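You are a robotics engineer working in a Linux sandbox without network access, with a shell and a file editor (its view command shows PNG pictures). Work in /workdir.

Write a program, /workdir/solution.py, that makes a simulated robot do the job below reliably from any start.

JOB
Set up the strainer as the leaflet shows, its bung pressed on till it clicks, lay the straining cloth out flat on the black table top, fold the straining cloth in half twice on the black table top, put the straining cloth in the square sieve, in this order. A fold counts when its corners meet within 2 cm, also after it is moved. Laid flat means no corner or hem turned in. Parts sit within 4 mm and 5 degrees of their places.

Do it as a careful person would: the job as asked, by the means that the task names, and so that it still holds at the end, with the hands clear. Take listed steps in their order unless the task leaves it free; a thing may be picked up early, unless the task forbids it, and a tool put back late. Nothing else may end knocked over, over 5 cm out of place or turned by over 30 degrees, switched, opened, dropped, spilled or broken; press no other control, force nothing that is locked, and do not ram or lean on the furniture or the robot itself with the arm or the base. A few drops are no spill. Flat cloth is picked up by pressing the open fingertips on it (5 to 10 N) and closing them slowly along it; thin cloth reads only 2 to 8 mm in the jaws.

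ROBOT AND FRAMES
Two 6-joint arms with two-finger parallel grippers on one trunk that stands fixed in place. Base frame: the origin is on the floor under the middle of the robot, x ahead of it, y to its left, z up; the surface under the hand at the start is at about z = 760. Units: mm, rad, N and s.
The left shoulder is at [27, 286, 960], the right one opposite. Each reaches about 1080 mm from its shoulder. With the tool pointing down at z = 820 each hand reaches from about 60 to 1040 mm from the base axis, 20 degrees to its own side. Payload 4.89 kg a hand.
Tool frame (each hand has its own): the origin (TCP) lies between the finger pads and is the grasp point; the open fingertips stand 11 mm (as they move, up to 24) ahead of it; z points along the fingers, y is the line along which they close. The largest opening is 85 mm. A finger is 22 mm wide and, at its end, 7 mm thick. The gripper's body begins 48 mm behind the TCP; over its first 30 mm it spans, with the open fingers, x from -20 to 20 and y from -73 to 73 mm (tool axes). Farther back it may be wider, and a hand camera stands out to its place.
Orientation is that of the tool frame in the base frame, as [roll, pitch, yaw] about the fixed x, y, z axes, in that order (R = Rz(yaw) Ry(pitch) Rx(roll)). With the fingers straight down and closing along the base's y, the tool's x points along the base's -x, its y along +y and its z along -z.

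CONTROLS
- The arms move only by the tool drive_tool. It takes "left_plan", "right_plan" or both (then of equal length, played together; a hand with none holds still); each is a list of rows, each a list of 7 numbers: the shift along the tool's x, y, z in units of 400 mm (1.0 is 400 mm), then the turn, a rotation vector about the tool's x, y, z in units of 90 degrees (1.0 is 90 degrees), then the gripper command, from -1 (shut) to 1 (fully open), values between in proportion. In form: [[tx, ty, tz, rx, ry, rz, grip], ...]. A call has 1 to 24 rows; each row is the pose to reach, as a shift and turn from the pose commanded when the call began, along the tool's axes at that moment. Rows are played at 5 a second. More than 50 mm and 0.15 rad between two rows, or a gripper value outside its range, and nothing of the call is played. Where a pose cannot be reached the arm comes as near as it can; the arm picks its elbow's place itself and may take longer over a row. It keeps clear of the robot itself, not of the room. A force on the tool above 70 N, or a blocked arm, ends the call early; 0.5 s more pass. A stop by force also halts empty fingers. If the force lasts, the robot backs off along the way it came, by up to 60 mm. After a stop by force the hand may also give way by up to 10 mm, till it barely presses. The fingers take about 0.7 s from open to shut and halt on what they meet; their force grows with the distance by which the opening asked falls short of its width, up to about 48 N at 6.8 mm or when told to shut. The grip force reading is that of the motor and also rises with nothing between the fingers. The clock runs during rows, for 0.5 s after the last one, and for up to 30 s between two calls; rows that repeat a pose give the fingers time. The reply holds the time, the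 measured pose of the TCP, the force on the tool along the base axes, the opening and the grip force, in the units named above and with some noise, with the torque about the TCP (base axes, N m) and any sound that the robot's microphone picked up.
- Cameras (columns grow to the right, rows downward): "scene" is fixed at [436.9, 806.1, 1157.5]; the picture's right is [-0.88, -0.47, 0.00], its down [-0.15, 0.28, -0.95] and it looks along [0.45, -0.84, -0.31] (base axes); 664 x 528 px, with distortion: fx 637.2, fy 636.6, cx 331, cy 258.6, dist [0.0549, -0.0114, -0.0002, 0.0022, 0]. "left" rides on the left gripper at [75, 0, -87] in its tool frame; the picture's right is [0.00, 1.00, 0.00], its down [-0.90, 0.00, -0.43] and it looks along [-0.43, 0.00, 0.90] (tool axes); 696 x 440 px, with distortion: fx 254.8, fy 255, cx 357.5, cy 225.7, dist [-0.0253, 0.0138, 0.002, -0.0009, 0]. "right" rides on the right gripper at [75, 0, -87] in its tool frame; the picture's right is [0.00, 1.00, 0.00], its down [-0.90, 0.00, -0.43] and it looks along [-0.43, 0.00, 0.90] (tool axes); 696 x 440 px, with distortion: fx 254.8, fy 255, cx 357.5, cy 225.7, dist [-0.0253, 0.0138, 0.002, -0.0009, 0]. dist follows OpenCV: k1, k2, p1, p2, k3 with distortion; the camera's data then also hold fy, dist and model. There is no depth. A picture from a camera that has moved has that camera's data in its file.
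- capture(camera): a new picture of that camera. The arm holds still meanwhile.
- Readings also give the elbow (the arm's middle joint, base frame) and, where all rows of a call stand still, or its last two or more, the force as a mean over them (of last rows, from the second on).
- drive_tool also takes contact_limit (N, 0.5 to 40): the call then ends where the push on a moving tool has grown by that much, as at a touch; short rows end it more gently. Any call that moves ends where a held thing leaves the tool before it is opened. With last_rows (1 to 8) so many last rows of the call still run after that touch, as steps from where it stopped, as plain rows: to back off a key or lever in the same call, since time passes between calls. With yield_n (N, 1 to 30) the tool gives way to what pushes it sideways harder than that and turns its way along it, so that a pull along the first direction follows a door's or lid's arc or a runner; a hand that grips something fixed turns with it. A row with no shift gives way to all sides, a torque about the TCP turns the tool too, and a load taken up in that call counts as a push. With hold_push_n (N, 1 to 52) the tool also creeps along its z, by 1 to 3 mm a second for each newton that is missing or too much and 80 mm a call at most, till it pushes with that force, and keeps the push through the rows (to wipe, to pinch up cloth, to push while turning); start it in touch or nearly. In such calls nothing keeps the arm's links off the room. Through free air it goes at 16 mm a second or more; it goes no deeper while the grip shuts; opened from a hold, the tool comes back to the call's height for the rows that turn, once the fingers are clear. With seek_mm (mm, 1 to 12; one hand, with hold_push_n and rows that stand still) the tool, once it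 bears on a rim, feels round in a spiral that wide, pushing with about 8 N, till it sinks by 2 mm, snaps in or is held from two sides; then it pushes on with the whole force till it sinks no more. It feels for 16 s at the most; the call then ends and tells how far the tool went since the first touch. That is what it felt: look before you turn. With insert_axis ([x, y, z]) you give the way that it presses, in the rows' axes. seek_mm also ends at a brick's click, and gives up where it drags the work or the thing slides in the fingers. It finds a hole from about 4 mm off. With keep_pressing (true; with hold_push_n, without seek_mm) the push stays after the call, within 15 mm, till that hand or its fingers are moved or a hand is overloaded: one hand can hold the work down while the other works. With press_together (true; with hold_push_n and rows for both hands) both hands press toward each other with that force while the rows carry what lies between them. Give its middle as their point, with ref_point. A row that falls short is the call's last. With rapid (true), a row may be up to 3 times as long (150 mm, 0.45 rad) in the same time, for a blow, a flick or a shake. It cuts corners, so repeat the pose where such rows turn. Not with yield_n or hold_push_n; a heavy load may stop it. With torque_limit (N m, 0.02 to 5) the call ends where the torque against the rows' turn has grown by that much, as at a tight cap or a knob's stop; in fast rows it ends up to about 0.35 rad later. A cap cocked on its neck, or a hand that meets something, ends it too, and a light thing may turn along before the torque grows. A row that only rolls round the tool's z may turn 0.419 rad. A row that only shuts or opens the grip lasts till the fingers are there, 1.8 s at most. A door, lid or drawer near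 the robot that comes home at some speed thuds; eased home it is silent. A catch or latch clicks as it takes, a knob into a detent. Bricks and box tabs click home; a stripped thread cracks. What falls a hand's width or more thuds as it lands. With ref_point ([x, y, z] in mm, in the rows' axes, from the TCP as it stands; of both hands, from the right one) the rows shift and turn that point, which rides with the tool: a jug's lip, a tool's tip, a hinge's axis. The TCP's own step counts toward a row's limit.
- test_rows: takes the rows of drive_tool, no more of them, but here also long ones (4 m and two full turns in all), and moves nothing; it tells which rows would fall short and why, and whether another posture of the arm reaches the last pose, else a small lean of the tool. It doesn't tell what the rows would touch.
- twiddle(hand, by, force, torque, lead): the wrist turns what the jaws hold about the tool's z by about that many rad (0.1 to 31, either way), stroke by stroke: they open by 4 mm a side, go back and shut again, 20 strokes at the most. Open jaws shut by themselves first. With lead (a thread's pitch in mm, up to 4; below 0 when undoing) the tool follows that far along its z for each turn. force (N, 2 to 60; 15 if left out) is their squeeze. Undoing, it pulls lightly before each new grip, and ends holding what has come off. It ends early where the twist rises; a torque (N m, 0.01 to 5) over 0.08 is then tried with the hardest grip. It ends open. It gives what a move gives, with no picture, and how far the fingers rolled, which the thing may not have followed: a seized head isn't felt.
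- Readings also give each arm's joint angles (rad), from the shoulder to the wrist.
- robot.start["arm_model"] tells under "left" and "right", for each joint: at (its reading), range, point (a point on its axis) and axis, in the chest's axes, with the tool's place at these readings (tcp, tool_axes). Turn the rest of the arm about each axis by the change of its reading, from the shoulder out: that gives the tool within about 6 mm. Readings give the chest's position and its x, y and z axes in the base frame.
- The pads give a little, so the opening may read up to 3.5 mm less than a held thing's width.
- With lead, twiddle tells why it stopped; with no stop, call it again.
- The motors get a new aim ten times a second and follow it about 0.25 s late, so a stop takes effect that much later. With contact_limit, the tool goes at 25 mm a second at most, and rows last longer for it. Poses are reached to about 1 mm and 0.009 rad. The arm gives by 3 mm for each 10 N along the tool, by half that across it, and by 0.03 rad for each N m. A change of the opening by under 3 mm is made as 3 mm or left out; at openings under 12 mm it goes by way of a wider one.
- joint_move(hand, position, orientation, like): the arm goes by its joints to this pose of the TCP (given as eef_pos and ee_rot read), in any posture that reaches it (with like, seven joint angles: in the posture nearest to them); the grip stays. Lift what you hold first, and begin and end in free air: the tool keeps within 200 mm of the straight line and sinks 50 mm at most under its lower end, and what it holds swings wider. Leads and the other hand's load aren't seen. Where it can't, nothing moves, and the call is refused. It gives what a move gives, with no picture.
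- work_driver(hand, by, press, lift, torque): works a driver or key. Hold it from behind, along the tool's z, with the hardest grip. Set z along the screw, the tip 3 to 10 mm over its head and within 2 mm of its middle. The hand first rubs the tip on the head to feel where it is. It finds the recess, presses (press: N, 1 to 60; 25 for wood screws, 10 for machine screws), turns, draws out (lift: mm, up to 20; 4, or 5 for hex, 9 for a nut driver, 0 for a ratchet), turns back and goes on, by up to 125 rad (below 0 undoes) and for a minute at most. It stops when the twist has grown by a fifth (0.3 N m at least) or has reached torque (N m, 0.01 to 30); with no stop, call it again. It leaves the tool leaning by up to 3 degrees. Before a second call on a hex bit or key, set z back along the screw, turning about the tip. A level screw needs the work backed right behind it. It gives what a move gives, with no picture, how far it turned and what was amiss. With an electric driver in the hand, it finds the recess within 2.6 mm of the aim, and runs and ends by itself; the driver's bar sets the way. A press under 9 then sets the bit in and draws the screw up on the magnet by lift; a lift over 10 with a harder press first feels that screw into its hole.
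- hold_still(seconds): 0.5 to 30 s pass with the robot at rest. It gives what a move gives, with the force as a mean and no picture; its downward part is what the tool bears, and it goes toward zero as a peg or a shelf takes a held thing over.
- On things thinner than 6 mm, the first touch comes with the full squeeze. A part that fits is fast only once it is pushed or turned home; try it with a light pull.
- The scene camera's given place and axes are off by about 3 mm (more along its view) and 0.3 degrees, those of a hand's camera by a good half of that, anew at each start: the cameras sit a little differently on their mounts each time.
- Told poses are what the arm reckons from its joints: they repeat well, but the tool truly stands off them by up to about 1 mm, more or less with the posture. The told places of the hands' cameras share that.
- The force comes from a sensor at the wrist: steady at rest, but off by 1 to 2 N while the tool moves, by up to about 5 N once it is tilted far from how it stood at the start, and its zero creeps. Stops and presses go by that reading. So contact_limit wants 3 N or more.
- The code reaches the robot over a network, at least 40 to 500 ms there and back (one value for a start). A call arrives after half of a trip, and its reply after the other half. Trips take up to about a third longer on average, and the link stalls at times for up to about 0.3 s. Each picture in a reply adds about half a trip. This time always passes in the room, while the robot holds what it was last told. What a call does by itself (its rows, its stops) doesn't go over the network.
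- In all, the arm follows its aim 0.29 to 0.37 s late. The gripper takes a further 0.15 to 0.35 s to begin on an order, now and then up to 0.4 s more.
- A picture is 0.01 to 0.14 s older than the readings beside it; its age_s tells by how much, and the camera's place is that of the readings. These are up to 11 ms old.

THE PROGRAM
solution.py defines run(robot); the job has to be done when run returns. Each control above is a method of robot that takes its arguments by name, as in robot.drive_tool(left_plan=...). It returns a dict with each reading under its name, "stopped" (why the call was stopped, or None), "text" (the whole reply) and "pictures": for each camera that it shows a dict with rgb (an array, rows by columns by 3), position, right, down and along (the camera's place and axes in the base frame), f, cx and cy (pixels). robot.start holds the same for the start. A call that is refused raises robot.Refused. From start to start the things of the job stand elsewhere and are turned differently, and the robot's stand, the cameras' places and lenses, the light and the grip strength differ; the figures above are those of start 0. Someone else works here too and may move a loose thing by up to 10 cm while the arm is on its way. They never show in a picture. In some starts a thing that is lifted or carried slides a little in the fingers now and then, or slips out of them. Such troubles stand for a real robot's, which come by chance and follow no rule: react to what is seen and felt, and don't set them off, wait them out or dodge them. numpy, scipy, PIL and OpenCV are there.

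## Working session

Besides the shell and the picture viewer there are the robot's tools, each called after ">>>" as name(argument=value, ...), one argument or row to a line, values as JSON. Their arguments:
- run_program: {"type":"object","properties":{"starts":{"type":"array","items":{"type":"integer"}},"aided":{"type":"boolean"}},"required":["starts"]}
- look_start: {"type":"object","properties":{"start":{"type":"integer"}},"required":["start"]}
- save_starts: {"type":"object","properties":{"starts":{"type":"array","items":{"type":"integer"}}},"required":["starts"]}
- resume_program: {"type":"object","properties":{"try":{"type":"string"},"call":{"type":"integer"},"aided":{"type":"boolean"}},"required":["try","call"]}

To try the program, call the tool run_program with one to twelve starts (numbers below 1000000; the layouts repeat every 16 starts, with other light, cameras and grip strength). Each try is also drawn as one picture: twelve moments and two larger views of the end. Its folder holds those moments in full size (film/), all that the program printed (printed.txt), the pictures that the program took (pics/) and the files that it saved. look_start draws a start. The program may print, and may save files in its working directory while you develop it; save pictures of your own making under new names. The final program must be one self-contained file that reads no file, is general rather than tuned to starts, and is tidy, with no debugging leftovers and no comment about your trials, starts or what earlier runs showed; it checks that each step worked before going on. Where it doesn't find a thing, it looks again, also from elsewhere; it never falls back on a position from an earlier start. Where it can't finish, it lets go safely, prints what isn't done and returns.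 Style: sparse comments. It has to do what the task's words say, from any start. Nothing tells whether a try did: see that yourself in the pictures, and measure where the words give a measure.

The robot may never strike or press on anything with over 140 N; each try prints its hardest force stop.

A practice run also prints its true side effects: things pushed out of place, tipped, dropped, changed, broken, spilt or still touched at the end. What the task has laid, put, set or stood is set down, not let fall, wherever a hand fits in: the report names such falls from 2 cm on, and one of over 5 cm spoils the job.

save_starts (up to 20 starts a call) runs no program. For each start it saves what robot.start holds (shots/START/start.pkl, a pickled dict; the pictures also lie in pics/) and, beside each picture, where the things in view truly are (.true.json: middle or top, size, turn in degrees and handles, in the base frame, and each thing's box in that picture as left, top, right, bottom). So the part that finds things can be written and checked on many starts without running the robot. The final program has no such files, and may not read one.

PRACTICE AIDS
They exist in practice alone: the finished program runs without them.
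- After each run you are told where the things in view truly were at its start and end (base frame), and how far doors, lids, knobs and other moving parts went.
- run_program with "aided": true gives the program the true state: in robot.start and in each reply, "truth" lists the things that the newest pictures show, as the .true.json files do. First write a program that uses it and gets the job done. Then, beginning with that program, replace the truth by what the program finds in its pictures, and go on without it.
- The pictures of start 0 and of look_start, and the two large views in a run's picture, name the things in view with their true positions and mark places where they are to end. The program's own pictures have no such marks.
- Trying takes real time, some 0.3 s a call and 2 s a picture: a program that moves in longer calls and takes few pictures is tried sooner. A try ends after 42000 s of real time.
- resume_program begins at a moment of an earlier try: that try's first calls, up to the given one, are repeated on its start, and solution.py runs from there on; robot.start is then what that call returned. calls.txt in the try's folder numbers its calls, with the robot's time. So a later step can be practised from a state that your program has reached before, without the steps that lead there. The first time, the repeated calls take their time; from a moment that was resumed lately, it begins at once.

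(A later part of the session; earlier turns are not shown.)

```bash
cd /workdir; for s in 0 1; do cut -c1-170 runs/010_start$s/log.txt | head -48; done
```

```text
[15 28s p8] pan [820.   319.86   0.03 221.83] {'left': array([-0.38,  0.03, -1.32,  0.  ,  0.  , -0.  ]), 'right': array([0., 0., 0., 0., 0., 0.])}
[20 38s p10] bung [610.23  17.54 774.9 ] [0. 0. 1.] [-209.77 -302.32   14.9 ]
[33 60s p11] touch [ 0.6  -0.44 -0.48] [-0.3  0.1  0.7]
[34 65s p11]    >> the left tool went since the first touch: [-2.3, 0.8, -5.9] | stopped in row 3 (left hand): it sank and bears again, or is held from two sides; the com
[34 65s p11] pushed [-1.3   0.46 -6.38] [-1.3 -0.2  3.6]
[40 74s p13] bung [818.96 319.13 784.77] [0. 0. 1.] [-1.05 -0.33 24.77]
[47 87s p13]    >> heard: snap
[47 87s p13] pressed [ 0.84  0.47 -6.97] [-13.4   1.5  51.6]
[52 93s p15] bung [820.11 319.57 781.23] [0. 0. 1.] [ 0.09  0.11 21.23]
[52 93s p15] done: the bung
[58 103s p18] bar [ 642.53 -409.4   775.89    1.49   -0.  ] 1.0
[67 122s p18]    >> stopped in row 7 (right hand): the held thing left the tool; the commanded pose is now the measured one
[67 122s p18] the bars: stopped in row 7 (right hand): the held thing left the tool; the commanded pose is now the measured one
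[77 139s p21] bar [ 591.68 -354.81  764.63    1.36   -0.  ] 0.8442028985507246
[83 150s p21] the bars: the fingers met something on the way down
[92 165s p24] bar [ 548.26 -434.05  764.41    1.36    0.  ] 0.8043478260869565
[108 197s p26] bar [486.96 112.26 770.97   1.57  -0.  ] 0.8260869565217391
[116 211s p27] in hand [-2.86 -0.16  0.06] [0.01 0.52] 0.5084745762711864
[123 222s p28] insert (0, 0, 0) [-0.05 -0.72 20.81] [-0.2 -0.5  0.1] [ 0.08 -0.02 -0.01]
[129 230s p28] insert (0, 1, 0) [-0.22 -0.02  5.71] [-0.1 -0.1  1.4] [ 0.05  0.08 -0.01]
[135 237s p28] insert (0, -1, 0) [-0.88  0.08 21.41] [-0.7 -0.5  0.2] [ 0.13 -0.1  -0.01]
[141 244s p28] insert (2, 0, 0) [ 0.55  0.02 20.51] [-0.3 -0.7 -0.2] [ 0.1  -0.06  0.  ]
[147 251s p28] insert (-2, 0, 0) [-0.15 -0.65 23.41] [-0.4 -0.4  0.5] [ 0.06 -0.01  0.  ]
[153 260s p28] insert (0, 0.6, 0.008) [-0.54 -0.18  5.91] [-0.3 -0.5  1.5] [-0.04  0.03 -0.14]
[159 267s p28] insert (0, -0.6, -0.008) [ 0.54  0.35 21.01] [-0.1  0.   1. ] [-0.02 -0.14 -0.02]
[165 274s p28] insert (0, 0.6, -0.008) [-1.03  0.15 14.41] [-0.3 -0.8 -0.8] [ 0.03 -0.04  0.03]
[171 281s p28] insert (0, -0.6, 0.008) [ 0.01 -0.08 19.01] [-0.5  2.2 -0.7] [ 0.18 -0.01 -0.2 ]
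[177 288s p28] insert (0, 2, 0) [ 0.21  0.68 22.61] [-0.2 -0.6 -0.2] [ 0.02 -0.01  0.03]
[183 295s p28] insert (0, -2, 0) [-0.01 -0.42 20.71] [-0.9  3.1 -1.2] [ 0.14 -0.07 -0.22]
[184 296s p28] the bars: the bar doesn't go into its notches
[197 318s p31] bar [ 688.43 -412.97  775.76    1.49   -0.  ] 1.0
[214 354s p33] bar [499.18 112.46 759.45   1.49   0.06] 0.427536231884058
[214 354s p33] the bars: the bar can't be made out
[223 368s p36] bar [ 734.2  -416.49  775.63    1.49    0.  ] 1.0
[241 405s p38] bar [498.35 128.83 771.82   1.44   0.13] 0.30597014925373134
[241 405s p38] the bars: the bar can't be made out
[250 420s p41] bar [ 900.47 -387.23  774.86    0.94    0.01] 0.5615942028985508
[250 420s p41] the bars: the bar can't be made out
[259 434s p44] bar [ 906.8  -378.75  775.84    0.94    0.  ] 0.44565217391304346
[259 434s p44] the bars: the bar can't be made out
[268 448s p47] bar [ 899.11 -388.8   775.45    0.94   -0.01] 0.6195652173913043
[268 448s p47] the bars: no way to reach the bar
[277 463s p50] bar [ 899.99 -387.61  774.26    0.94    0.01] 0.6268115942028986
[277 463s p50] the bars: no way to reach the bar
[286 477s p53] bar [ 899.85 -387.65  774.88    0.94    0.01] 0.6086956521739131
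[286 477s p53] the bars: no way to reach the bar
[295 491s p56] bar [ 907.17 -378.44  774.46    0.94    0.  ] 0.5144927536231884
[295 491s p56] the bars: the bar can't be made out
[15 29s p8] pan [666.66 468.46   0.69 221.12] {'left': array([ 0.51, -0.39, -2.6 ,  0.  , -0.  , -0.  ]), 'right': array([0., 0., 0., 0., 0., 0.])}
[19 35s p10] bung [479.94 262.21 773.89] [0. 0. 1.] [-186.71 -206.25   13.89]
[32 56s p11] touch [-0.21  0.23 -4.41] [-0.5 -0.9 -0.2]
[33 66s p11]    >> the left tool went since the first touch: [0.1, -0.8, -6.1] | heard: snap | stopped in row 12 (left hand): it sank and bears again, or is held from two
[33 66s p11] pushed [ -0.31  -0.67 -10.81] [-1.  -1.4  4. ]
[39 74s p13] bung [666.35 467.81 778.21] [0. 0. 1.] [-0.21 -0.73 18.21]
[39 74s p13] done: the bung
[46 90s p16] bar [ 470.82 -221.26  782.05    1.33   -0.  ] 1.0
[54 103s p17] in hand [0.15 0.32 0.22] [-0.13 -0.13] 0.6779661016949152
[61 116s p18] insert (0, 0, 0) [-0.07  0.05  0.71] [-0.4 -0.6  0.7] [ 0.08 -0.11 -0.02]
[70 134s p21] bar [ 515.37 -232.12  782.13    1.33   -0.  ] 0.9782608695652174
[78 146s p22] in hand [-0.14  0.37  0.22] [-0.14 -0.19] 0.6896551724137931
[85 160s p23] insert (0, 0, 0) [0.51 0.37 0.96] [ 0.2 -0.3  0.6] [ 0.1  -0.06  0.  ]
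[93 173s p26] bar [ 561.51 -244.83  779.13    1.33   -0.  ] 1.0
[107 202s p28] bar [445.32  41.35 765.91   1.57   0.  ] 1.0
[115 214s p29] in hand [0.07 0.7  0.3 ] [-0.02 -0.36] 0.6896551724137931
[122 227s p30] insert (0, 0, 0) [0.11 0.55 1.55] [-0.2 -0.4  0.1] [ 0.04 -0.02 -0.01]
[128 236s p32] seated? 0 [ 0.3  -0.13  0.6   0.    0.  ] 0.9635627530364372
[128 236s p32] seated? 1 [ 0.39 -0.37  0.57  0.01 -0.  ] 0.9818840579710145
[128 236s p32] seated? 2 [ 0.   -0.59  0.45  0.    0.  ] 0.8115942028985508
[128 236s p32] done: the bars
[132 243s p34] sieve [ 767.14 -335.23  800.96    0.15    0.     -0.03  209.81] 0.8504273504273504
[132 243s p34] sieve off [ 102.14 -803.9   -43.54] -30.518340817965484
[138 253s p34] sieve width 2.7
[148 275s p36] sieve [422.4   49.85 796.28  -0.01  -0.01  -0.02 209.93] 0.9955947136563876
[148 275s p36] sieve off [-242.6  -418.83  -48.22] -39.78471806507348
[154 287s p36] sieve width 2.7
[156 288s p37] sieve in hand [0. 0. 0.] [0. 0. 0.] 0.0
[158 293s p38] sieve in hand [-0. -0.  0.] [0. 0. 0.] 0.0
[163 301s p38] insert (0, 0) [ 0.5  -0.54 -0.17] [ 0.  -0.5 -1.8] [-0.07  0.18  0.  ]
[169 310s p40] sieve [665.34 466.93 846.25   0.68   0.01  -0.01 208.85] 0.9601769911504425
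[169 310s p40] sieve off [ 0.34 -1.75  1.75] -0.24582234649018392
[169 310s p40] done: the sieve
```

```bash
cd /workdir; wc -l dev/*.py; ls runs
```

```text
   89 dev/a_head.py
  190 dev/b_view.py
   81 dev/base0.py
  240 dev/c_parts.py
   36 dev/cam0.py
  118 dev/d_table.py
  182 dev/e_arms.py
   53 dev/exp0.py
  582 dev/f_strainer.py
   21 dev/free.py
    4 dev/m1.py
   15 dev/mont.py
   33 dev/t.py
   47 dev/z_dev.py
 1691 total
002_start0
003_start1
004_start1
005_start1
006_start1
007_start1
008_start16
008_start18
008_start19
008_start21
008_start23
008_start24
008_start26
008_start31
009_start0
009_start1
010_start0
010_start1
```

```bash
cd /workdir; cat dev/a_head.py dev/b_view.py
```

```text
"""Sets up the strainer, then spreads the straining cloth, folds it twice and puts it in the sieve."""
import cv2
import numpy as np
from scipy import ndimage
from scipy.optimize import least_squares
from scipy.spatial.transform import Rotation

TABLE, TABLE_DEPTH = 760.0, 800.0
HANDS = ("left", "right")
OTHER = {"left": "right", "right": "left"}
UP = np.array([0.0, 0.0, 1.0])
CAMERA_AT = np.array([75.0, 0.0, -87.0])
CAMERA_AXES = np.array([[0.0, 1.0, 0.0], [-0.9026, 0.0, -0.4305], [-0.4305, 0.0, 0.9026]])

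PAN_SIDE, PAN_HEIGHT = 221.0, 60.0
NOTCHES, NOTCH_WIDTH, NOTCH_FLOOR = (-70.0, 0.0, 70.0), 13.4, 38.0
NIPPLE_TOP = 19.0
BAR_LENGTH, BAR_WIDTH, BAR_HEIGHT, HEAD_LENGTH, HEAD_WIDTH = 241.0, 11.0, 10.5, 8.0, 20.0
SIEVE_SIDE, SIEVE_HEIGHT, SIEVE_WALL, SIEVE_BITE = 208.5, 36.0, 4.0, 20.0
CLOTH_SIDE, CLOTH_HEAP = 300.0, 75.0
BUNG_SIZE, BUNG_SEAT = 24.0, 18.5
BOARD_HEIGHT, RAIL_HEIGHT = 8.0, 16.0


class GiveUp(Exception):
    """The job can't go on."""


class Mishap(Exception):
    """A step went wrong; it may be tried again after a new look."""


class PanMoved(Mishap):
    pass


# ---------------------------------------------------------------- geometry

def wrap(a, period=2 * np.pi):
    return (a + period / 2) % period - period / 2


def unit(v):
    return np.asarray(v, float) / max(np.linalg.norm(v), 1e-9)


def norm(v):
    return float(np.linalg.norm(v))


def bearing(v):
    return float(np.arctan2(v[1], v[0]))


def toward(a):
    return np.array([np.cos(a), np.sin(a), 0.0])


def at(xy, z):
    return np.array([xy[0], xy[1], z], float)


def turn(rotvec):
    return Rotation.from_rotvec(rotvec).as_matrix()


def down(heading=0.0, lean=0.0, roll=0.0):
    """Fingers down with the camera behind them as seen along the heading.

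    lean points the fingers along the heading, roll points them to its left."""
    return turn(UP * heading) @ turn([roll, 0, 0]) @ turn([0, -lean, 0]) @ np.diag([-1.0, 1.0, -1.0])


def heading_of(R):
    return bearing(R[:, 1]) - np.pi / 2


def tip_length(opening):
    return float(np.interp(opening, [0, 20, 40, 60, 85], [24.2, 24.2, 22.7, 19.0, 11.0]))


def square(centre, yaw, side, other=None):
    half = np.array([[1, 1], [-1, 1], [-1, -1], [1, -1]]) * [side / 2, (other or side) / 2]
    return np.asarray(centre, float)[:2] + half @ turn(UP * yaw)[:2, :2].T


def box_corners(x, y, z):
    return np.array([[a, b, c] for a in x for b in y for c in z], float)


# ---------------------------------------------------------------- pictures

class View:
    """A picture, its camera, and the pixels that the gripper doesn't hide."""

    def __init__(self, pic, opening=None, mount=None):
        self.rgb = np.ascontiguousarray(pic["rgb"])
        u, _, vt = np.linalg.svd(np.array([pic["right"], pic["down"], pic["along"]], float))
        self.told = np.array(pic["position"], float), u @ vt
        self.K = np.array([[pic["f"], 0, pic["cx"]], [0, pic.get("fy", pic["f"]), pic["cy"]], [0, 0, 1.0]])
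        self.dist = np.array(pic.get("dist", np.zeros(5)), float)
        self.remount(np.zeros(6) if mount is None else mount)
        self.clear = np.full(self.rgb.shape[:2], 255, np.uint8)
        self.clear[:3] = self.clear[-3:] = self.clear[:, :3] = self.clear[:, -3:] = 0
        if opening is not None:
            self.tool = self.told[1].T @ CAMERA_AXES
            self.tcp = self.told[0] - self.tool @ CAMERA_AT
            self.hide_gripper(opening)
        self.colour = self.balanced()
        self.grey = self.colour.mean(2)

    def remount(self, mount):
        """Applies the camera's mounting error: a shift and a turn in its own axes."""
        pos, axes = self.told
        self.pos, self.axes = pos + mount[:3] @ axes, turn(mount[3:]) @ axes

    def hide(self, points, margin=9):
        hull = cv2.convexHull(np.clip(self.project(points), -2000, 2000).astype(np.int32))
        cv2.fillConvexPoly(self.clear, hull, 0)
        cv2.polylines(self.clear, [hull], True, 0, 2 * margin)

    def hide_gripper(self, opening):
        w, tip = opening / 2, tip_length(opening)
        for s in (-1, 1):
            pad = box_corners((-11, 11), (s * w, s * (w + 8)), (tip, tip - 38))
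            back = box_corners((-13, 13), (s * (w + 2), s * (w + 18)), (tip - 22, tip - 48))
            joint = box_corners((-18, 18), (s * (w + 2), s * (w + 34)), (tip - 44, tip - 52))
            root = box_corners((-18, 18), (s * 10, s * 68), (-78,))
            for part in (pad, back, np.vstack([joint, root])):
                self.hide(self.tcp + part @ self.tool.T)
        self.hide(self.tcp + box_corners((-30, 25), (-30, 30), (-66, -90)) @ self.tool.T)

    def balanced(self):
        """The picture with the table's grey made neutral."""
        img = self.rgb.astype(np.float32)
        px = cv2.blur(img, (5, 5))[::4, ::4][self.clear[::4, ::4] > 0] + 1
        ratio = np.log(px / px.mean(1, keepdims=True))
        level = px.mean(1)
        plain = (np.ptp(ratio, axis=1) < 0.45) & (level > 25) & (level < np.percentile(level, 70))
        cast = np.median(ratio[plain], axis=0) if plain.sum() > 50 else np.zeros(3)
        return img * np.exp(-cast).astype(np.float32)

    def project(self, points):
        c = (np.asarray(points, float) - self.pos) @ self.axes.T
        depth = np.maximum(c[..., 2], 1e-3)
        x, y = np.clip(c[..., 0] / depth, -4, 4), np.clip(c[..., 1] / depth, -4, 4)
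        k1, k2, p1, p2, k3 = self.dist
        r2 = np.minimum(x * x + y * y, 3.2)
        gain = 1 + r2 * (k1 + r2 * (k2 + r2 * k3))
        u = x * gain + 2 * p1 * x * y + p2 * (r2 + 2 * x * x)
        v = y * gain + p1 * (r2 + 2 * y * y) + 2 * p2 * x * y
        return np.stack([self.K[0, 0] * u + self.K[0, 2], self.K[1, 1] * v + self.K[1, 2]], -1)

    def rays(self, px):
        px = np.asarray(px, float)
        flat = cv2.undistortPoints(px.reshape(-1, 1, 2), self.K, self.dist).reshape(-1, 2)
        d = np.c_[flat, np.ones(len(flat))] @ self.axes
        return (d / np.linalg.norm(d, axis=1, keepdims=True)).reshape(*px.shape[:-1], 3)

    def on_plane(self, px, z):
        d = self.rays(px)
        return self.pos + d * ((z - self.pos[2]) / np.minimum(d[..., 2:], -1e-3))

    def pick(self, image, px):
        px = np.asarray(px, np.float32)
        flat = px if px.ndim == 3 else px.reshape(1, -1, 2)
        out = cv2.remap(image, flat[..., 0], flat[..., 1], cv2.INTER_LINEAR)
        return out if px.ndim == 3 else out[0]

    def sample(self, image, points):
        return self.pick(image, self.project(points))

    def sees(self, points):
        return self.sample(self.clear, points) > 250

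    def tint(self, channel):
        """How far one colour stands above the other two, as a share of the brightness."""
        img = cv2.GaussianBlur(self.colour, (0, 0), 0.7)
        return (img[..., channel] - np.delete(img, channel, 2).max(2)) / (img.max(2) + 15)


class Grid:
    """A raster over the table: rows run along x, columns along y."""

    def __init__(self, low, high, step):
        self.low, self.step = np.array(low[:2], float), step
        self.shape = tuple(int(n) for n in np.ceil((np.array(high[:2]) - self.low) / step))
        self.xy = self.low + step * np.stack(np.indices(self.shape), -1)

    def plane(self, z):
        return np.dstack([self.xy, np.full(self.shape, z)])

    def cell(self, xy):
        return (np.asarray(xy, float)[..., :2] - self.low) / self.step

    def place(self, cell):
        return self.low + self.step * np.asarray(cell, float)

    def value(self, image, xy, outside=0):
        cells = np.moveaxis(np.atleast_2d(self.cell(xy)), -1, 0)
        return ndimage.map_coordinates(image, cells, order=0, cval=outside)

    def polygon(self, corners):
        mask = np.zeros(self.shape, np.uint8)
        cv2.fillPoly(mask, [np.round(self.cell(corners)[:, ::-1] * 16).astype(np.int32)], 1, shift=4)
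        return mask > 0


def blobs(mask, least):
    """The mask's connected parts of at least so many pixels, the largest first."""
    count, labels, stats, _ = cv2.connectedComponentsWithStats(mask.astype(np.uint8))
    order = sorted(range(1, count), key=lambda i: -stats[i, cv2.CC_STAT_AREA])
    return [labels == i for i in order if stats[i, cv2.CC_STAT_AREA] >= least]


def disc(radius):
    return cv2.getStructuringElement(cv2.MORPH_ELLIPSE, (2 * int(radius) + 1,) * 2)


def morph(mask, how, radius):
    return cv2.morphologyEx(mask.astype(np.uint8), how, disc(radius)) > 0


def find_edges(view, image, points, outward, reach):
    """For outline points: where the image falls off most steeply going outward, within reach pixels."""
    px = view.project(points)
    normal = view.project(points + outward) - px
    along = view.project(points + np.cross(UP, outward)) - px
    along /= np.linalg.norm(along, axis=1, keepdims=True) + 1e-9
    normal -= along * (normal * along).sum(1, keepdims=True)
    normal /= np.linalg.norm(normal, axis=1, keepdims=True) + 1e-9
    steps = np.arange(-reach - 1, reach + 1.01, 0.25)
    line = px[:, None] + steps[:, None] * normal[:, None]
    profile = sum(view.pick(image, line + k * along[:, None]) for k in (-1.5, -0.5, 0.5, 1.5)) / 4
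    fall = -ndimage.gaussian_filter1d(profile, 2.5, axis=1, order=1, mode="nearest") * 4
    best = 4 + np.argmax(fall[:, 4:-4] * (1 - 0.4 * (steps[4:-4] / reach) ** 2), axis=1)
    rows = np.arange(len(px))
    for _ in range(3):
        best = np.clip(best + np.argmax([fall[rows, best + k] for k in (-1, 0, 1)], axis=0) - 1, 1, len(steps) - 2)
    a, b, c = (fall[rows, best + k] for k in (-1, 0, 1))
    offset = steps[best] + 0.25 * np.clip(0.5 * (a - c) / np.minimum(a - 2 * b + c, -1e-9), -1, 1)
    seen = view.pick(view.clear, line).min(1) > 250
    return px + offset[:, None] * normal, normal, np.where(seen, b, np.nan)


def fit_outline(views, images, outline, start, spread, least, reaches, mount=None):
    """Fits outline(pose, view) -> (points, outward) to the pictures; with mount, the camera's place too.

    Returns the pose, the mount, and the share of the visible outline that lies on an edge."""
    n = len(start)
    prior = np.r_[start, [] if mount is None else np.zeros(6)]
    spread = np.r_[spread, [] if mount is None else [2.5, 2.5, 4.0, 0.004, 0.004, 0.004]]
    x, share = np.r_[start, [] if mount is None else mount], 0.0

    def misses(x):
        out = []
        for view, (px, normal, use) in zip(views, found):
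            if mount is not None:
                view.remount(x[n:])
            out.append(((view.project(outline(x[:n], view)[0][use]) - px[use]) * normal[use]).sum(1))
        return np.concatenate(out)

    def cost(x):
        r = misses(x) / scale
        return np.r_[0.5 * np.sign(r) * np.sqrt(np.log1p(r * r)), (x - prior) / spread]

    for reach in reaches:
        found, visible = [], 0
        for view, image in zip(views, images):
            px, normal, strength = find_edges(view, image, *outline(x[:n], view), reach)
            found.append((px, normal, np.nan_to_num(strength) > least))
            visible += np.isfinite(strength).sum()
        if sum(use.sum() for _, _, use in found) < 15:
            return x[:n], x[n:], 0.0
        scale = max(0.3, reach / 6)
        x = least_squares(cost, x, x_scale=spread, max_nfev=25).x
        share = (np.abs(misses(x)) < 1.0).sum() / visible
    return x[:n], x[n:], share
```

```bash
cd /workdir; cat dev/c_parts.py dev/d_table.py
```

```text
# ---------------------------------------------------------------- the parts in pictures

def square_outline(side, along):
    """Points on the four sides of a square about the origin, and their outward directions."""
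    sides = [toward(k * np.pi / 2) for k in range(4)]
    points = [d * side / 2 + np.outer(along, np.cross(UP, d)) for d in sides]
    return np.vstack(points), np.repeat(sides, len(along), axis=0)


def pan_outline(pose, view=None):
    """pose: x, y, yaw, side. The bars run along the pan's x."""
    along = np.r_[-104:-80:4, -59:-10:4, 11:60:4, 84:105:4]
    points, outward = square_outline(pose[3], along)
    R = turn(UP * pose[2])
    return at(pose, TABLE + PAN_HEIGHT) + points @ R.T, outward @ R.T


def sieve_frame(pose):
    return turn([pose[4], pose[5], 0]) @ turn(UP * pose[3])


def sieve_outline(pose, view=None):
    """pose: the middle of the rim, yaw, two tilts, side."""
    points, outward = square_outline(pose[6], np.arange(-88, 89, 5.5))
    R = sieve_frame(pose)
    points, outward = pose[:3] + points @ R.T, outward @ R.T
    if view is not None:
        points -= np.outer(((view.pos - points) * outward).sum(1) > 0, R[:, 2] * SIEVE_HEIGHT)
    return points, outward


def search_pan(views):
    """The pan's place and its yaw up to a quarter turn: a square of edges at the height of its rim."""
    grid = Grid((200, -500), (1200, 800), 2.0)
    plane = grid.plane(TABLE + PAN_HEIGHT)
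    slopes, foreign = [], np.zeros(grid.shape, np.float32)
    for view in views:
        flat, seen = np.log(view.sample(view.grey, plane) + 20), view.sees(plane)
        seen = morph(seen, cv2.MORPH_ERODE, 2)
        slopes.append([cv2.Sobel(flat, cv2.CV_32F, *d, ksize=3) * seen / 8 for d in ((0, 1), (1, 0))] + [seen])
        coloured = np.maximum(view.tint(1), view.tint(2)) > 0.12
        foreign = np.maximum(foreign, view.sample(coloured.astype(np.float32), plane) * seen)
    weight = np.maximum(sum(s[2].astype(np.float32) for s in slopes), 1.5)
    plain = cv2.blur(foreign, (90, 90)) < 0.04
    half, size = PAN_SIDE / 2 / grid.step, 171
    best = (0.0, None)
    for yaw in np.radians(np.arange(0, 90, 2.0)):
        sides = []
        for k in range(4):
            d = toward(yaw + k * np.pi / 2)[:2]
            fall = sum(np.clip(-(gx * d[0] + gy * d[1]), 0, 0.08) for gx, gy, _ in slopes) / weight
            ends = size // 2 + half * (d + np.outer([-0.95, 0.95], [-d[1], d[0]]))
            kernel = np.zeros((size, size), np.float32)
            cv2.line(kernel, *(tuple(int(round(16 * c)) for c in e[::-1]) for e in ends), 1.0, 1, shift=4)
            sides.append(cv2.filter2D(cv2.dilate(fall.astype(np.float32), disc(1)), -1, kernel / kernel.sum()))
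        score = (np.mean(sides, 0) + np.min(sides, 0)) * plain
        cell = np.unravel_index(np.argmax(score), grid.shape)
        if score[cell] > best[0]:
            best = score[cell], np.r_[grid.place(cell), yaw, PAN_SIDE]
    return best[1] if best[0] > 0.06 else None


def notch_evidence(views, pose):
    """How much more the rim is broken at the notches' places on the pan's x walls than on its y walls."""
    score = np.zeros(2)
    offsets = np.arange(-14, 14.1, 1.0)
    for view in views:
        for k in range(4):
            d = toward(pose[2] + k * np.pi / 2)
            for notch in NOTCHES:
                rim = at(pose, TABLE + PAN_HEIGHT) + d * (pose[3] / 2 - 1.5)
                rim = rim + np.outer(notch + offsets, np.cross(UP, d))
                if view.sees(rim).all():
                    level = np.log(view.sample(view.grey, rim) + 10)
                    gap = level[np.abs(offsets) < 5].mean()
                    score[k % 2] += np.clip(min(level[:5].mean(), level[-5:].mean()) - gap, -0.3, 0.3)
    return score[0] - score[1]


def bar_frame(pose):
    return turn(UP * pose[3]) @ turn([0, pose[4], 0])


def bar_outline(pose, view):
    """pose: the middle, yaw, pitch."""
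    half = BAR_LENGTH / 2
    points, outward = [], []
    for s in (-1, 1):
        edge = [([x, s * BAR_WIDTH / 2], [0, s]) for x in np.arange(-102, 103, 4.0)]
        edge += [([s * half, y], [s, 0]) for y in np.arange(-7, 7.1, 1.4)]
        edge += [([e * (half - x), s * HEAD_WIDTH / 2], [0, s]) for x in (3, 4, 5) for e in (-1, 1)]
        points += [[*p, BAR_HEIGHT / 2] for p, _ in edge]
        outward += [[*d, 0] for _, d in edge]
    R = bar_frame(pose)
    points, outward = pose[:3] + np.array(points) @ R.T, np.array(outward) @ R.T
    points -= np.outer(((view.pos - points) * outward).sum(1) > 0, R[:, 2] * BAR_HEIGHT)
    return points, outward


def whiteness(view):
    return view.colour.min(2)


def search_bars(view, z, low=(200, -750), high=(1150, 750)):
    """Places and yaws of bar-sized white streaks, the clearest first."""
    grid = Grid(low, high, 2.0)
    plane = grid.plane(z)
    seen = view.sees(plane)
    level = cv2.GaussianBlur(np.log(view.sample(whiteness(view), plane) + 20), (0, 0), 1.0)

    def shifted(image, d):
        M = np.float32([[1, 0, -d[1] / grid.step], [0, 1, -d[0] / grid.step]])
        return cv2.warpAffine(image, M, image.shape[::-1], borderMode=cv2.BORDER_REPLICATE)

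    best, yaws = np.zeros(grid.shape, np.float32), np.zeros(grid.shape)
    for yaw in np.radians(np.arange(0, 180, 2.0)):
        d, n = toward(yaw)[:2], toward(yaw + np.pi / 2)[:2]
        ridge = np.clip(level - np.maximum(shifted(level, n * 15), shifted(level, -n * 15)), 0, 0.4) * seen
        kernel = np.zeros((121, 121), np.float32)
        ends = 60 + np.outer([-1, 1], d) * (BAR_LENGTH / 2 - 2) / grid.step
        cv2.line(kernel, *(tuple(int(round(16 * c)) for c in e[::-1]) for e in ends), 1.0, 1, shift=4)
        score = cv2.filter2D(ridge.astype(np.float32), -1, kernel / kernel.sum())
        beyond = np.maximum(*(shifted(ridge.astype(np.float32), s * d * (BAR_LENGTH / 2 + 22)) for s in (-1, 1)))
        score -= 0.8 * beyond
        yaws[score > best] = yaw
        best = np.maximum(best, score)
    found = []
    while best.max() > 0.2 and len(found) < 6:
        cell = np.unravel_index(np.argmax(best), grid.shape)
        found.append(np.r_[grid.place(cell), z, yaws[cell], 0.0])
        best[grid.polygon(square(found[-1], yaws[cell], 2 * BAR_LENGTH, 36))] = 0
    return found


def common_mask(views, masks, grid, z, least=2):
    """Where on the plane z every picture that sees the place shows the mask."""
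    plane = grid.plane(z)
    seen = np.array([v.sees(plane) for v in views])
    hit = np.array([v.sample(m.astype(np.uint8) * 255, plane) > 127 for v, m in zip(views, masks)])
    return (hit | ~seen).all(0) & (seen.sum(0) >= min(least, len(views)))


def search_bung(views, grid):
    masks = [morph(v.tint(0) > 0.33, cv2.MORPH_DILATE, 2) for v in views]
    for least in (2, 1):
        for z in (TABLE + 14, TABLE + 40, TABLE + 70):
            found = blobs(common_mask(views, masks, grid, z, least), 330 / grid.step ** 2)
            found = [b for b in found if b.sum() < 3000 / grid.step ** 2]
            if found:
                return at(grid.xy[found[0]].mean(0), z)
    return None


def red_blob(view, near):
    """The whole outline, in pixels, of the bung-sized red thing nearest to a place."""
    size = view.K[0, 0] * BUNG_SIZE / ((near - view.pos) @ view.axes[2])
    best = None
    for blob in blobs(view.tint(0) > 0.3, 0.4 * size ** 2):
        px = np.argwhere(blob)[:, ::-1]
        off = norm(px.mean(0) - view.project(near)) / size
        if off < 5.5 and view.clear[blob].min() > 0 and (best is None or off < best[0]):
            best = off, cv2.convexHull(px.astype(np.float32))[:, 0]
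    return None if best is None else best[1]


def fit_bung(views, near):
    """The bung's middle and axis from its outlines; the axis points to its closed end."""
    outlines = [red_blob(v, near) for v in views]
    if any(o is None for o in outlines):
        return None
    angles = np.linspace(0, 2 * np.pi, 36, endpoint=False)
    fan = np.c_[np.cos(angles), np.sin(angles)]

    def misses(centre, axis, grow):
        a = unit(np.cross(axis, [0.3, 0.5, 0.81]))
        ring = fan @ [a, np.cross(axis, a)] * BUNG_SIZE / 2
        ends = [ring + axis * h for h in (-BUNG_SIZE / 2, BUNG_SIZE / 2 - 2)] + [0.85 * ring + axis * BUNG_SIZE / 2]
        hull = centre + np.vstack(ends)
        return np.concatenate([(v.project(hull) @ fan.T).max(0) + grow - (o @ fan.T).max(0)
                               for v, o in zip(views, outlines)])

    guess = views[-1].on_plane(outlines[-1].mean(0), near[2])
    fits = [least_squares(lambda x: np.r_[misses(x[:3], UP, x[3]), x[3]], np.r_[guess, 0], loss="soft_l1")]
    for yaw in np.arange(4) * np.pi / 4:
        fits.append(least_squares(lambda x: np.r_[misses(x[:3], toward(x[4]), x[3]), x[3]],
                                  np.r_[guess, 0, yaw], loss="soft_l1"))
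    x = min(fits, key=lambda f: f.cost * (1 if len(f.x) == 4 else 1.5)).x
    return x[:3], UP.copy() if len(x) == 4 else toward(x[4])


def shows_hole(view, centre, axis):
    """Whether the bung's end along axis is its open one."""
    a = unit(np.cross(axis, [0.3, 0.5, 0.81]))
    angles = np.linspace(0, 2 * np.pi, 16, endpoint=False)
    ring = np.c_[np.cos(angles), np.sin(angles)] @ [a, np.cross(axis, a)]
    face = centre + axis * BUNG_SIZE / 2
    inner, outer = (np.mean(view.sample(view.colour[..., 0].copy(), face + ring * r)) for r in (3.0, 8.5))
    return inner < 0.8 * outer


def search_sieve(views, grid):
    masks = [morph(v.tint(1) > 0.09, cv2.MORPH_CLOSE, 4) for v in views]
    for z in (TABLE + 30, TABLE + 70):
        for blob in blobs(common_mask(views, masks, grid, z, 1), 22000 / grid.step ** 2):
            (x, y), size, angle = cv2.minAreaRect(grid.xy[blob].astype(np.float32))
            if 150 < min(size) and max(size) < 290:
                return np.array([x, y, z + 12, np.radians(angle), 0, 0, SIEVE_SIDE])
    return None


def cloth_mask(view, zone):
    """The pixels of light, sharply outlined stuff within zone; gleams on the table have soft outlines."""
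    zone = zone & (view.clear > 0)
    level = np.log(cv2.GaussianBlur(view.grey, (0, 0), 0.8) + 10)
    smooth = cv2.GaussianBlur(view.colour, (0, 0), 2.0)
    warmth = (smooth[..., :2].mean(2) - smooth[..., 2]) / (smooth.mean(2) + 10)
    coloured = np.max([view.tint(0) - 0.12, view.tint(1), view.tint(2)], axis=0) > 0.1
    zone &= ~morph(coloured, cv2.MORPH_DILATE, 2)
    if zone.sum() < 500:
        return np.zeros_like(zone)
    dark = zone & (level <= np.percentile(level[zone], 30))
    score = level - np.median(level[dark]) + 7 * np.clip(warmth - np.median(warmth[dark]), -0.1, 0.1)
    score = ndimage.median_filter(score, 3)
    slope = np.hypot(cv2.Sobel(level, cv2.CV_32F, 1, 0), cv2.Sobel(level, cv2.CV_32F, 0, 1)) / 8
    top = np.percentile(score[zone], 99)
    seeds = np.zeros(zone.shape, np.int32)
    seeds[~zone | morph(score < 0.3 * top, cv2.MORPH_ERODE, 1)] = 1
    seeds[morph(zone & (score > 0.68 * top), cv2.MORPH_ERODE, 1)] = 2
    relief = np.clip(level * 80 - 250, 0, 255).astype(np.uint8)
    mask = cv2.watershed(cv2.merge([relief] * 3), seeds) != 1
    mask &= zone
    keep = np.zeros_like(mask)
    sharp = cv2.dilate(slope, disc(2))
    for blob in blobs(ndimage.binary_fill_holes(mask), 150):
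        rim = blob & ~morph(blob, cv2.MORPH_ERODE, 1) & morph(zone, cv2.MORPH_ERODE, 3)
        if rim.sum() > 20 and np.median(sharp[rim]) > 0.08:
            keep |= blob
    return keep


# ---------------------------------------------------------------- the table

class Table:
    """What stands where on the table, as a map of heights."""

    def __init__(self):
        self.grid = Grid((150, -800), (1250, 850), 3.0)
        self.top = np.zeros(self.grid.shape, bool)
        self.things = {}
        self.leaflet = np.zeros(self.grid.shape)

    def mark(self, name, corners, height):
        self.things[name] = self.grid.polygon(corners), height

    def heights(self, without=(), margin=0.0):
        out = self.leaflet.copy()
        for name, (mask, height) in self.things.items():
            if name not in without:
                out = np.maximum(out, mask * height)
        if margin:
            out = cv2.dilate(out, disc(np.ceil(margin / self.grid.step)))
        return TABLE + out

    def bare(self, without=()):
        return self.top & (self.heights(without) <= TABLE)

    def room(self, without=()):
        """The distance from each cell to the nearest thing or edge."""
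        return ndimage.distance_transform_edt(np.pad(self.bare(without), 1))[1:-1, 1:-1] * self.grid.step

    def zone(self, view, margin=6.0):
        """The pixels in which nothing but the table top or the cloth can show."""
        rows, cols = np.indices(view.grey.shape)
        px = np.dstack([cols, rows])[::2, ::2].astype(float)
        heights = self.heights(("cloth",), margin)
        ok = self.grid.value(morph(self.top, cv2.MORPH_ERODE, 1), view.on_plane(px, TABLE))
        for z in TABLE + np.array([0.5, 20, 40, 60, 84]):
            ok &= self.grid.value(heights, view.on_plane(px, z), 0) < z
        return cv2.resize(ok.astype(np.uint8), view.grey.shape[::-1], interpolation=cv2.INTER_NEAREST) > 0

    def find_top(self, views):
        """The top ends toward the robot where the floor begins to show."""
        grid = self.grid
        floor = []
        for v in views:
            c = cv2.GaussianBlur(v.colour, (0, 0), 1.0)
            floor.append(((c[..., 0] - c[..., 2]) / (c.mean(2) + 10) > 0.17) & (v.tint(0) < 0.25))
        shows = np.zeros(grid.shape, bool)
        for v, mask in zip(views, floor):
            shows |= common_mask([v], [mask], grid, TABLE)
        shows = morph(shows, cv2.MORPH_OPEN, 2)
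        x, y = grid.xy[:, 0, 0], grid.xy[0, :, 1]
        middle = np.abs(y - 50) < 400
        rows = np.flatnonzero((shows[:, middle].mean(1) > 0.3) & (x < 560))
        if not len(rows):
            return False
        band = np.abs(x - x[rows[-1]]) < 40
        ends = [(y[j], x[np.flatnonzero(shows[:, j] & band)[-1]]) for j in np.flatnonzero(middle)
                if (shows[:, j] & band).any()]
        ends = np.array(ends)
        line = least_squares(lambda k: k[0] + k[1] * ends[:, 0] - ends[:, 1], [x[rows[-1]], 0], loss="cauchy", f_scale=3).x
        self.top = grid.xy[..., 0] > line[0] + line[1] * grid.xy[..., 1] + 4
        self.top &= grid.xy[..., 0] < line[0] + TABLE_DEPTH
        return True

    def trim_top(self):
        """Sideways, only the stretch that things stand on is known to be table."""
        y = self.grid.xy[..., 1]
        taken = y[self.things["board"][0] | self.things["pan"][0]]
        self.top &= (y > taken.min()) & (y < taken.max() + 15)

    def find_board(self, views):
        grid = self.grid
        masks = [np.maximum(v.tint(2), v.tint(1)) > 0.1 for v in views]
        plane = grid.plane(TABLE + BOARD_HEIGHT)
        votes = sum((v.sample(v.tint(2), plane) > 0.12) * v.sees(plane) * 1.0 for v in views)
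        blue = (votes > 0) & common_mask(views, [morph(m, cv2.MORPH_CLOSE, 8) for m in masks], grid, plane[0, 0, 2], 1)
        blue = morph(morph(blue & (grid.xy[..., 0] > grid.xy[self.top][:, 0].min()), cv2.MORPH_OPEN, 2), cv2.MORPH_CLOSE, 6)
        found = blobs(blue, 25000 / grid.step ** 2)
        if not found:
            return False
        self.mark("board", cv2.boxPoints(cv2.minAreaRect(grid.xy[found[0]].astype(np.float32))), RAIL_HEIGHT)
        return True

    def find_leaflet(self, views):
        """The leaflet's foot is the long straight step from the dark table to white paper."""
        grid = self.grid
        plane = grid.plane(TABLE + 2)
        total, count = np.zeros(grid.shape, np.float32), np.zeros(grid.shape, np.float32)
        for v in views:
            level = np.log(v.sample(whiteness(v), plane) + 20)
            seen = morph(v.sees(plane), cv2.MORPH_ERODE, 3)
            total += np.clip(np.roll(level, -2, 0) - np.roll(level, 2, 0), 0, 0.7) * seen
            count += seen
        step = total / np.maximum(count, 1) * (grid.xy[..., 0] < grid.xy[self.top][:, 0].max() - 60)
        step *= grid.xy[..., 0] > 560
        best = (0.3, None, 0.0)
        for yaw in np.radians(np.arange(-20, 21, 1.0)):
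            kernel = np.zeros((151, 151), np.float32)
            ends = 75 + np.outer([-1, 1], toward(yaw + np.pi / 2)[:2]) * 210 / grid.step
            cv2.line(kernel, *(tuple(int(round(16 * c)) for c in e[::-1]) for e in ends), 1.0, 1, shift=4)
            score = cv2.filter2D(step.astype(np.float32), -1, kernel / kernel.sum())
            cell = np.unravel_index(np.argmax(score), grid.shape)
            if score[cell] > best[0]:
                best = score[cell], grid.place(cell), yaw
        if best[1] is None:
            return False
        behind, aside = np.moveaxis((grid.xy - best[1]) @ turn(UP * best[2])[:2, :2], -1, 0)
        self.leaflet = np.clip(behind * 2.0 + 12, 0, 270) * ((behind > -4) & (np.abs(aside) < 222))
        return True

    def cloth_in(self, views):
        """The cloth's footprint on the map, or None."""
        masks = [cloth_mask(v, self.zone(v)) for v in views]
        found = blobs(morph(common_mask(views, masks, self.grid, TABLE + 4, 1), cv2.MORPH_OPEN, 1), 8000 / self.grid.step ** 2)
        return found[0] if found else None
```

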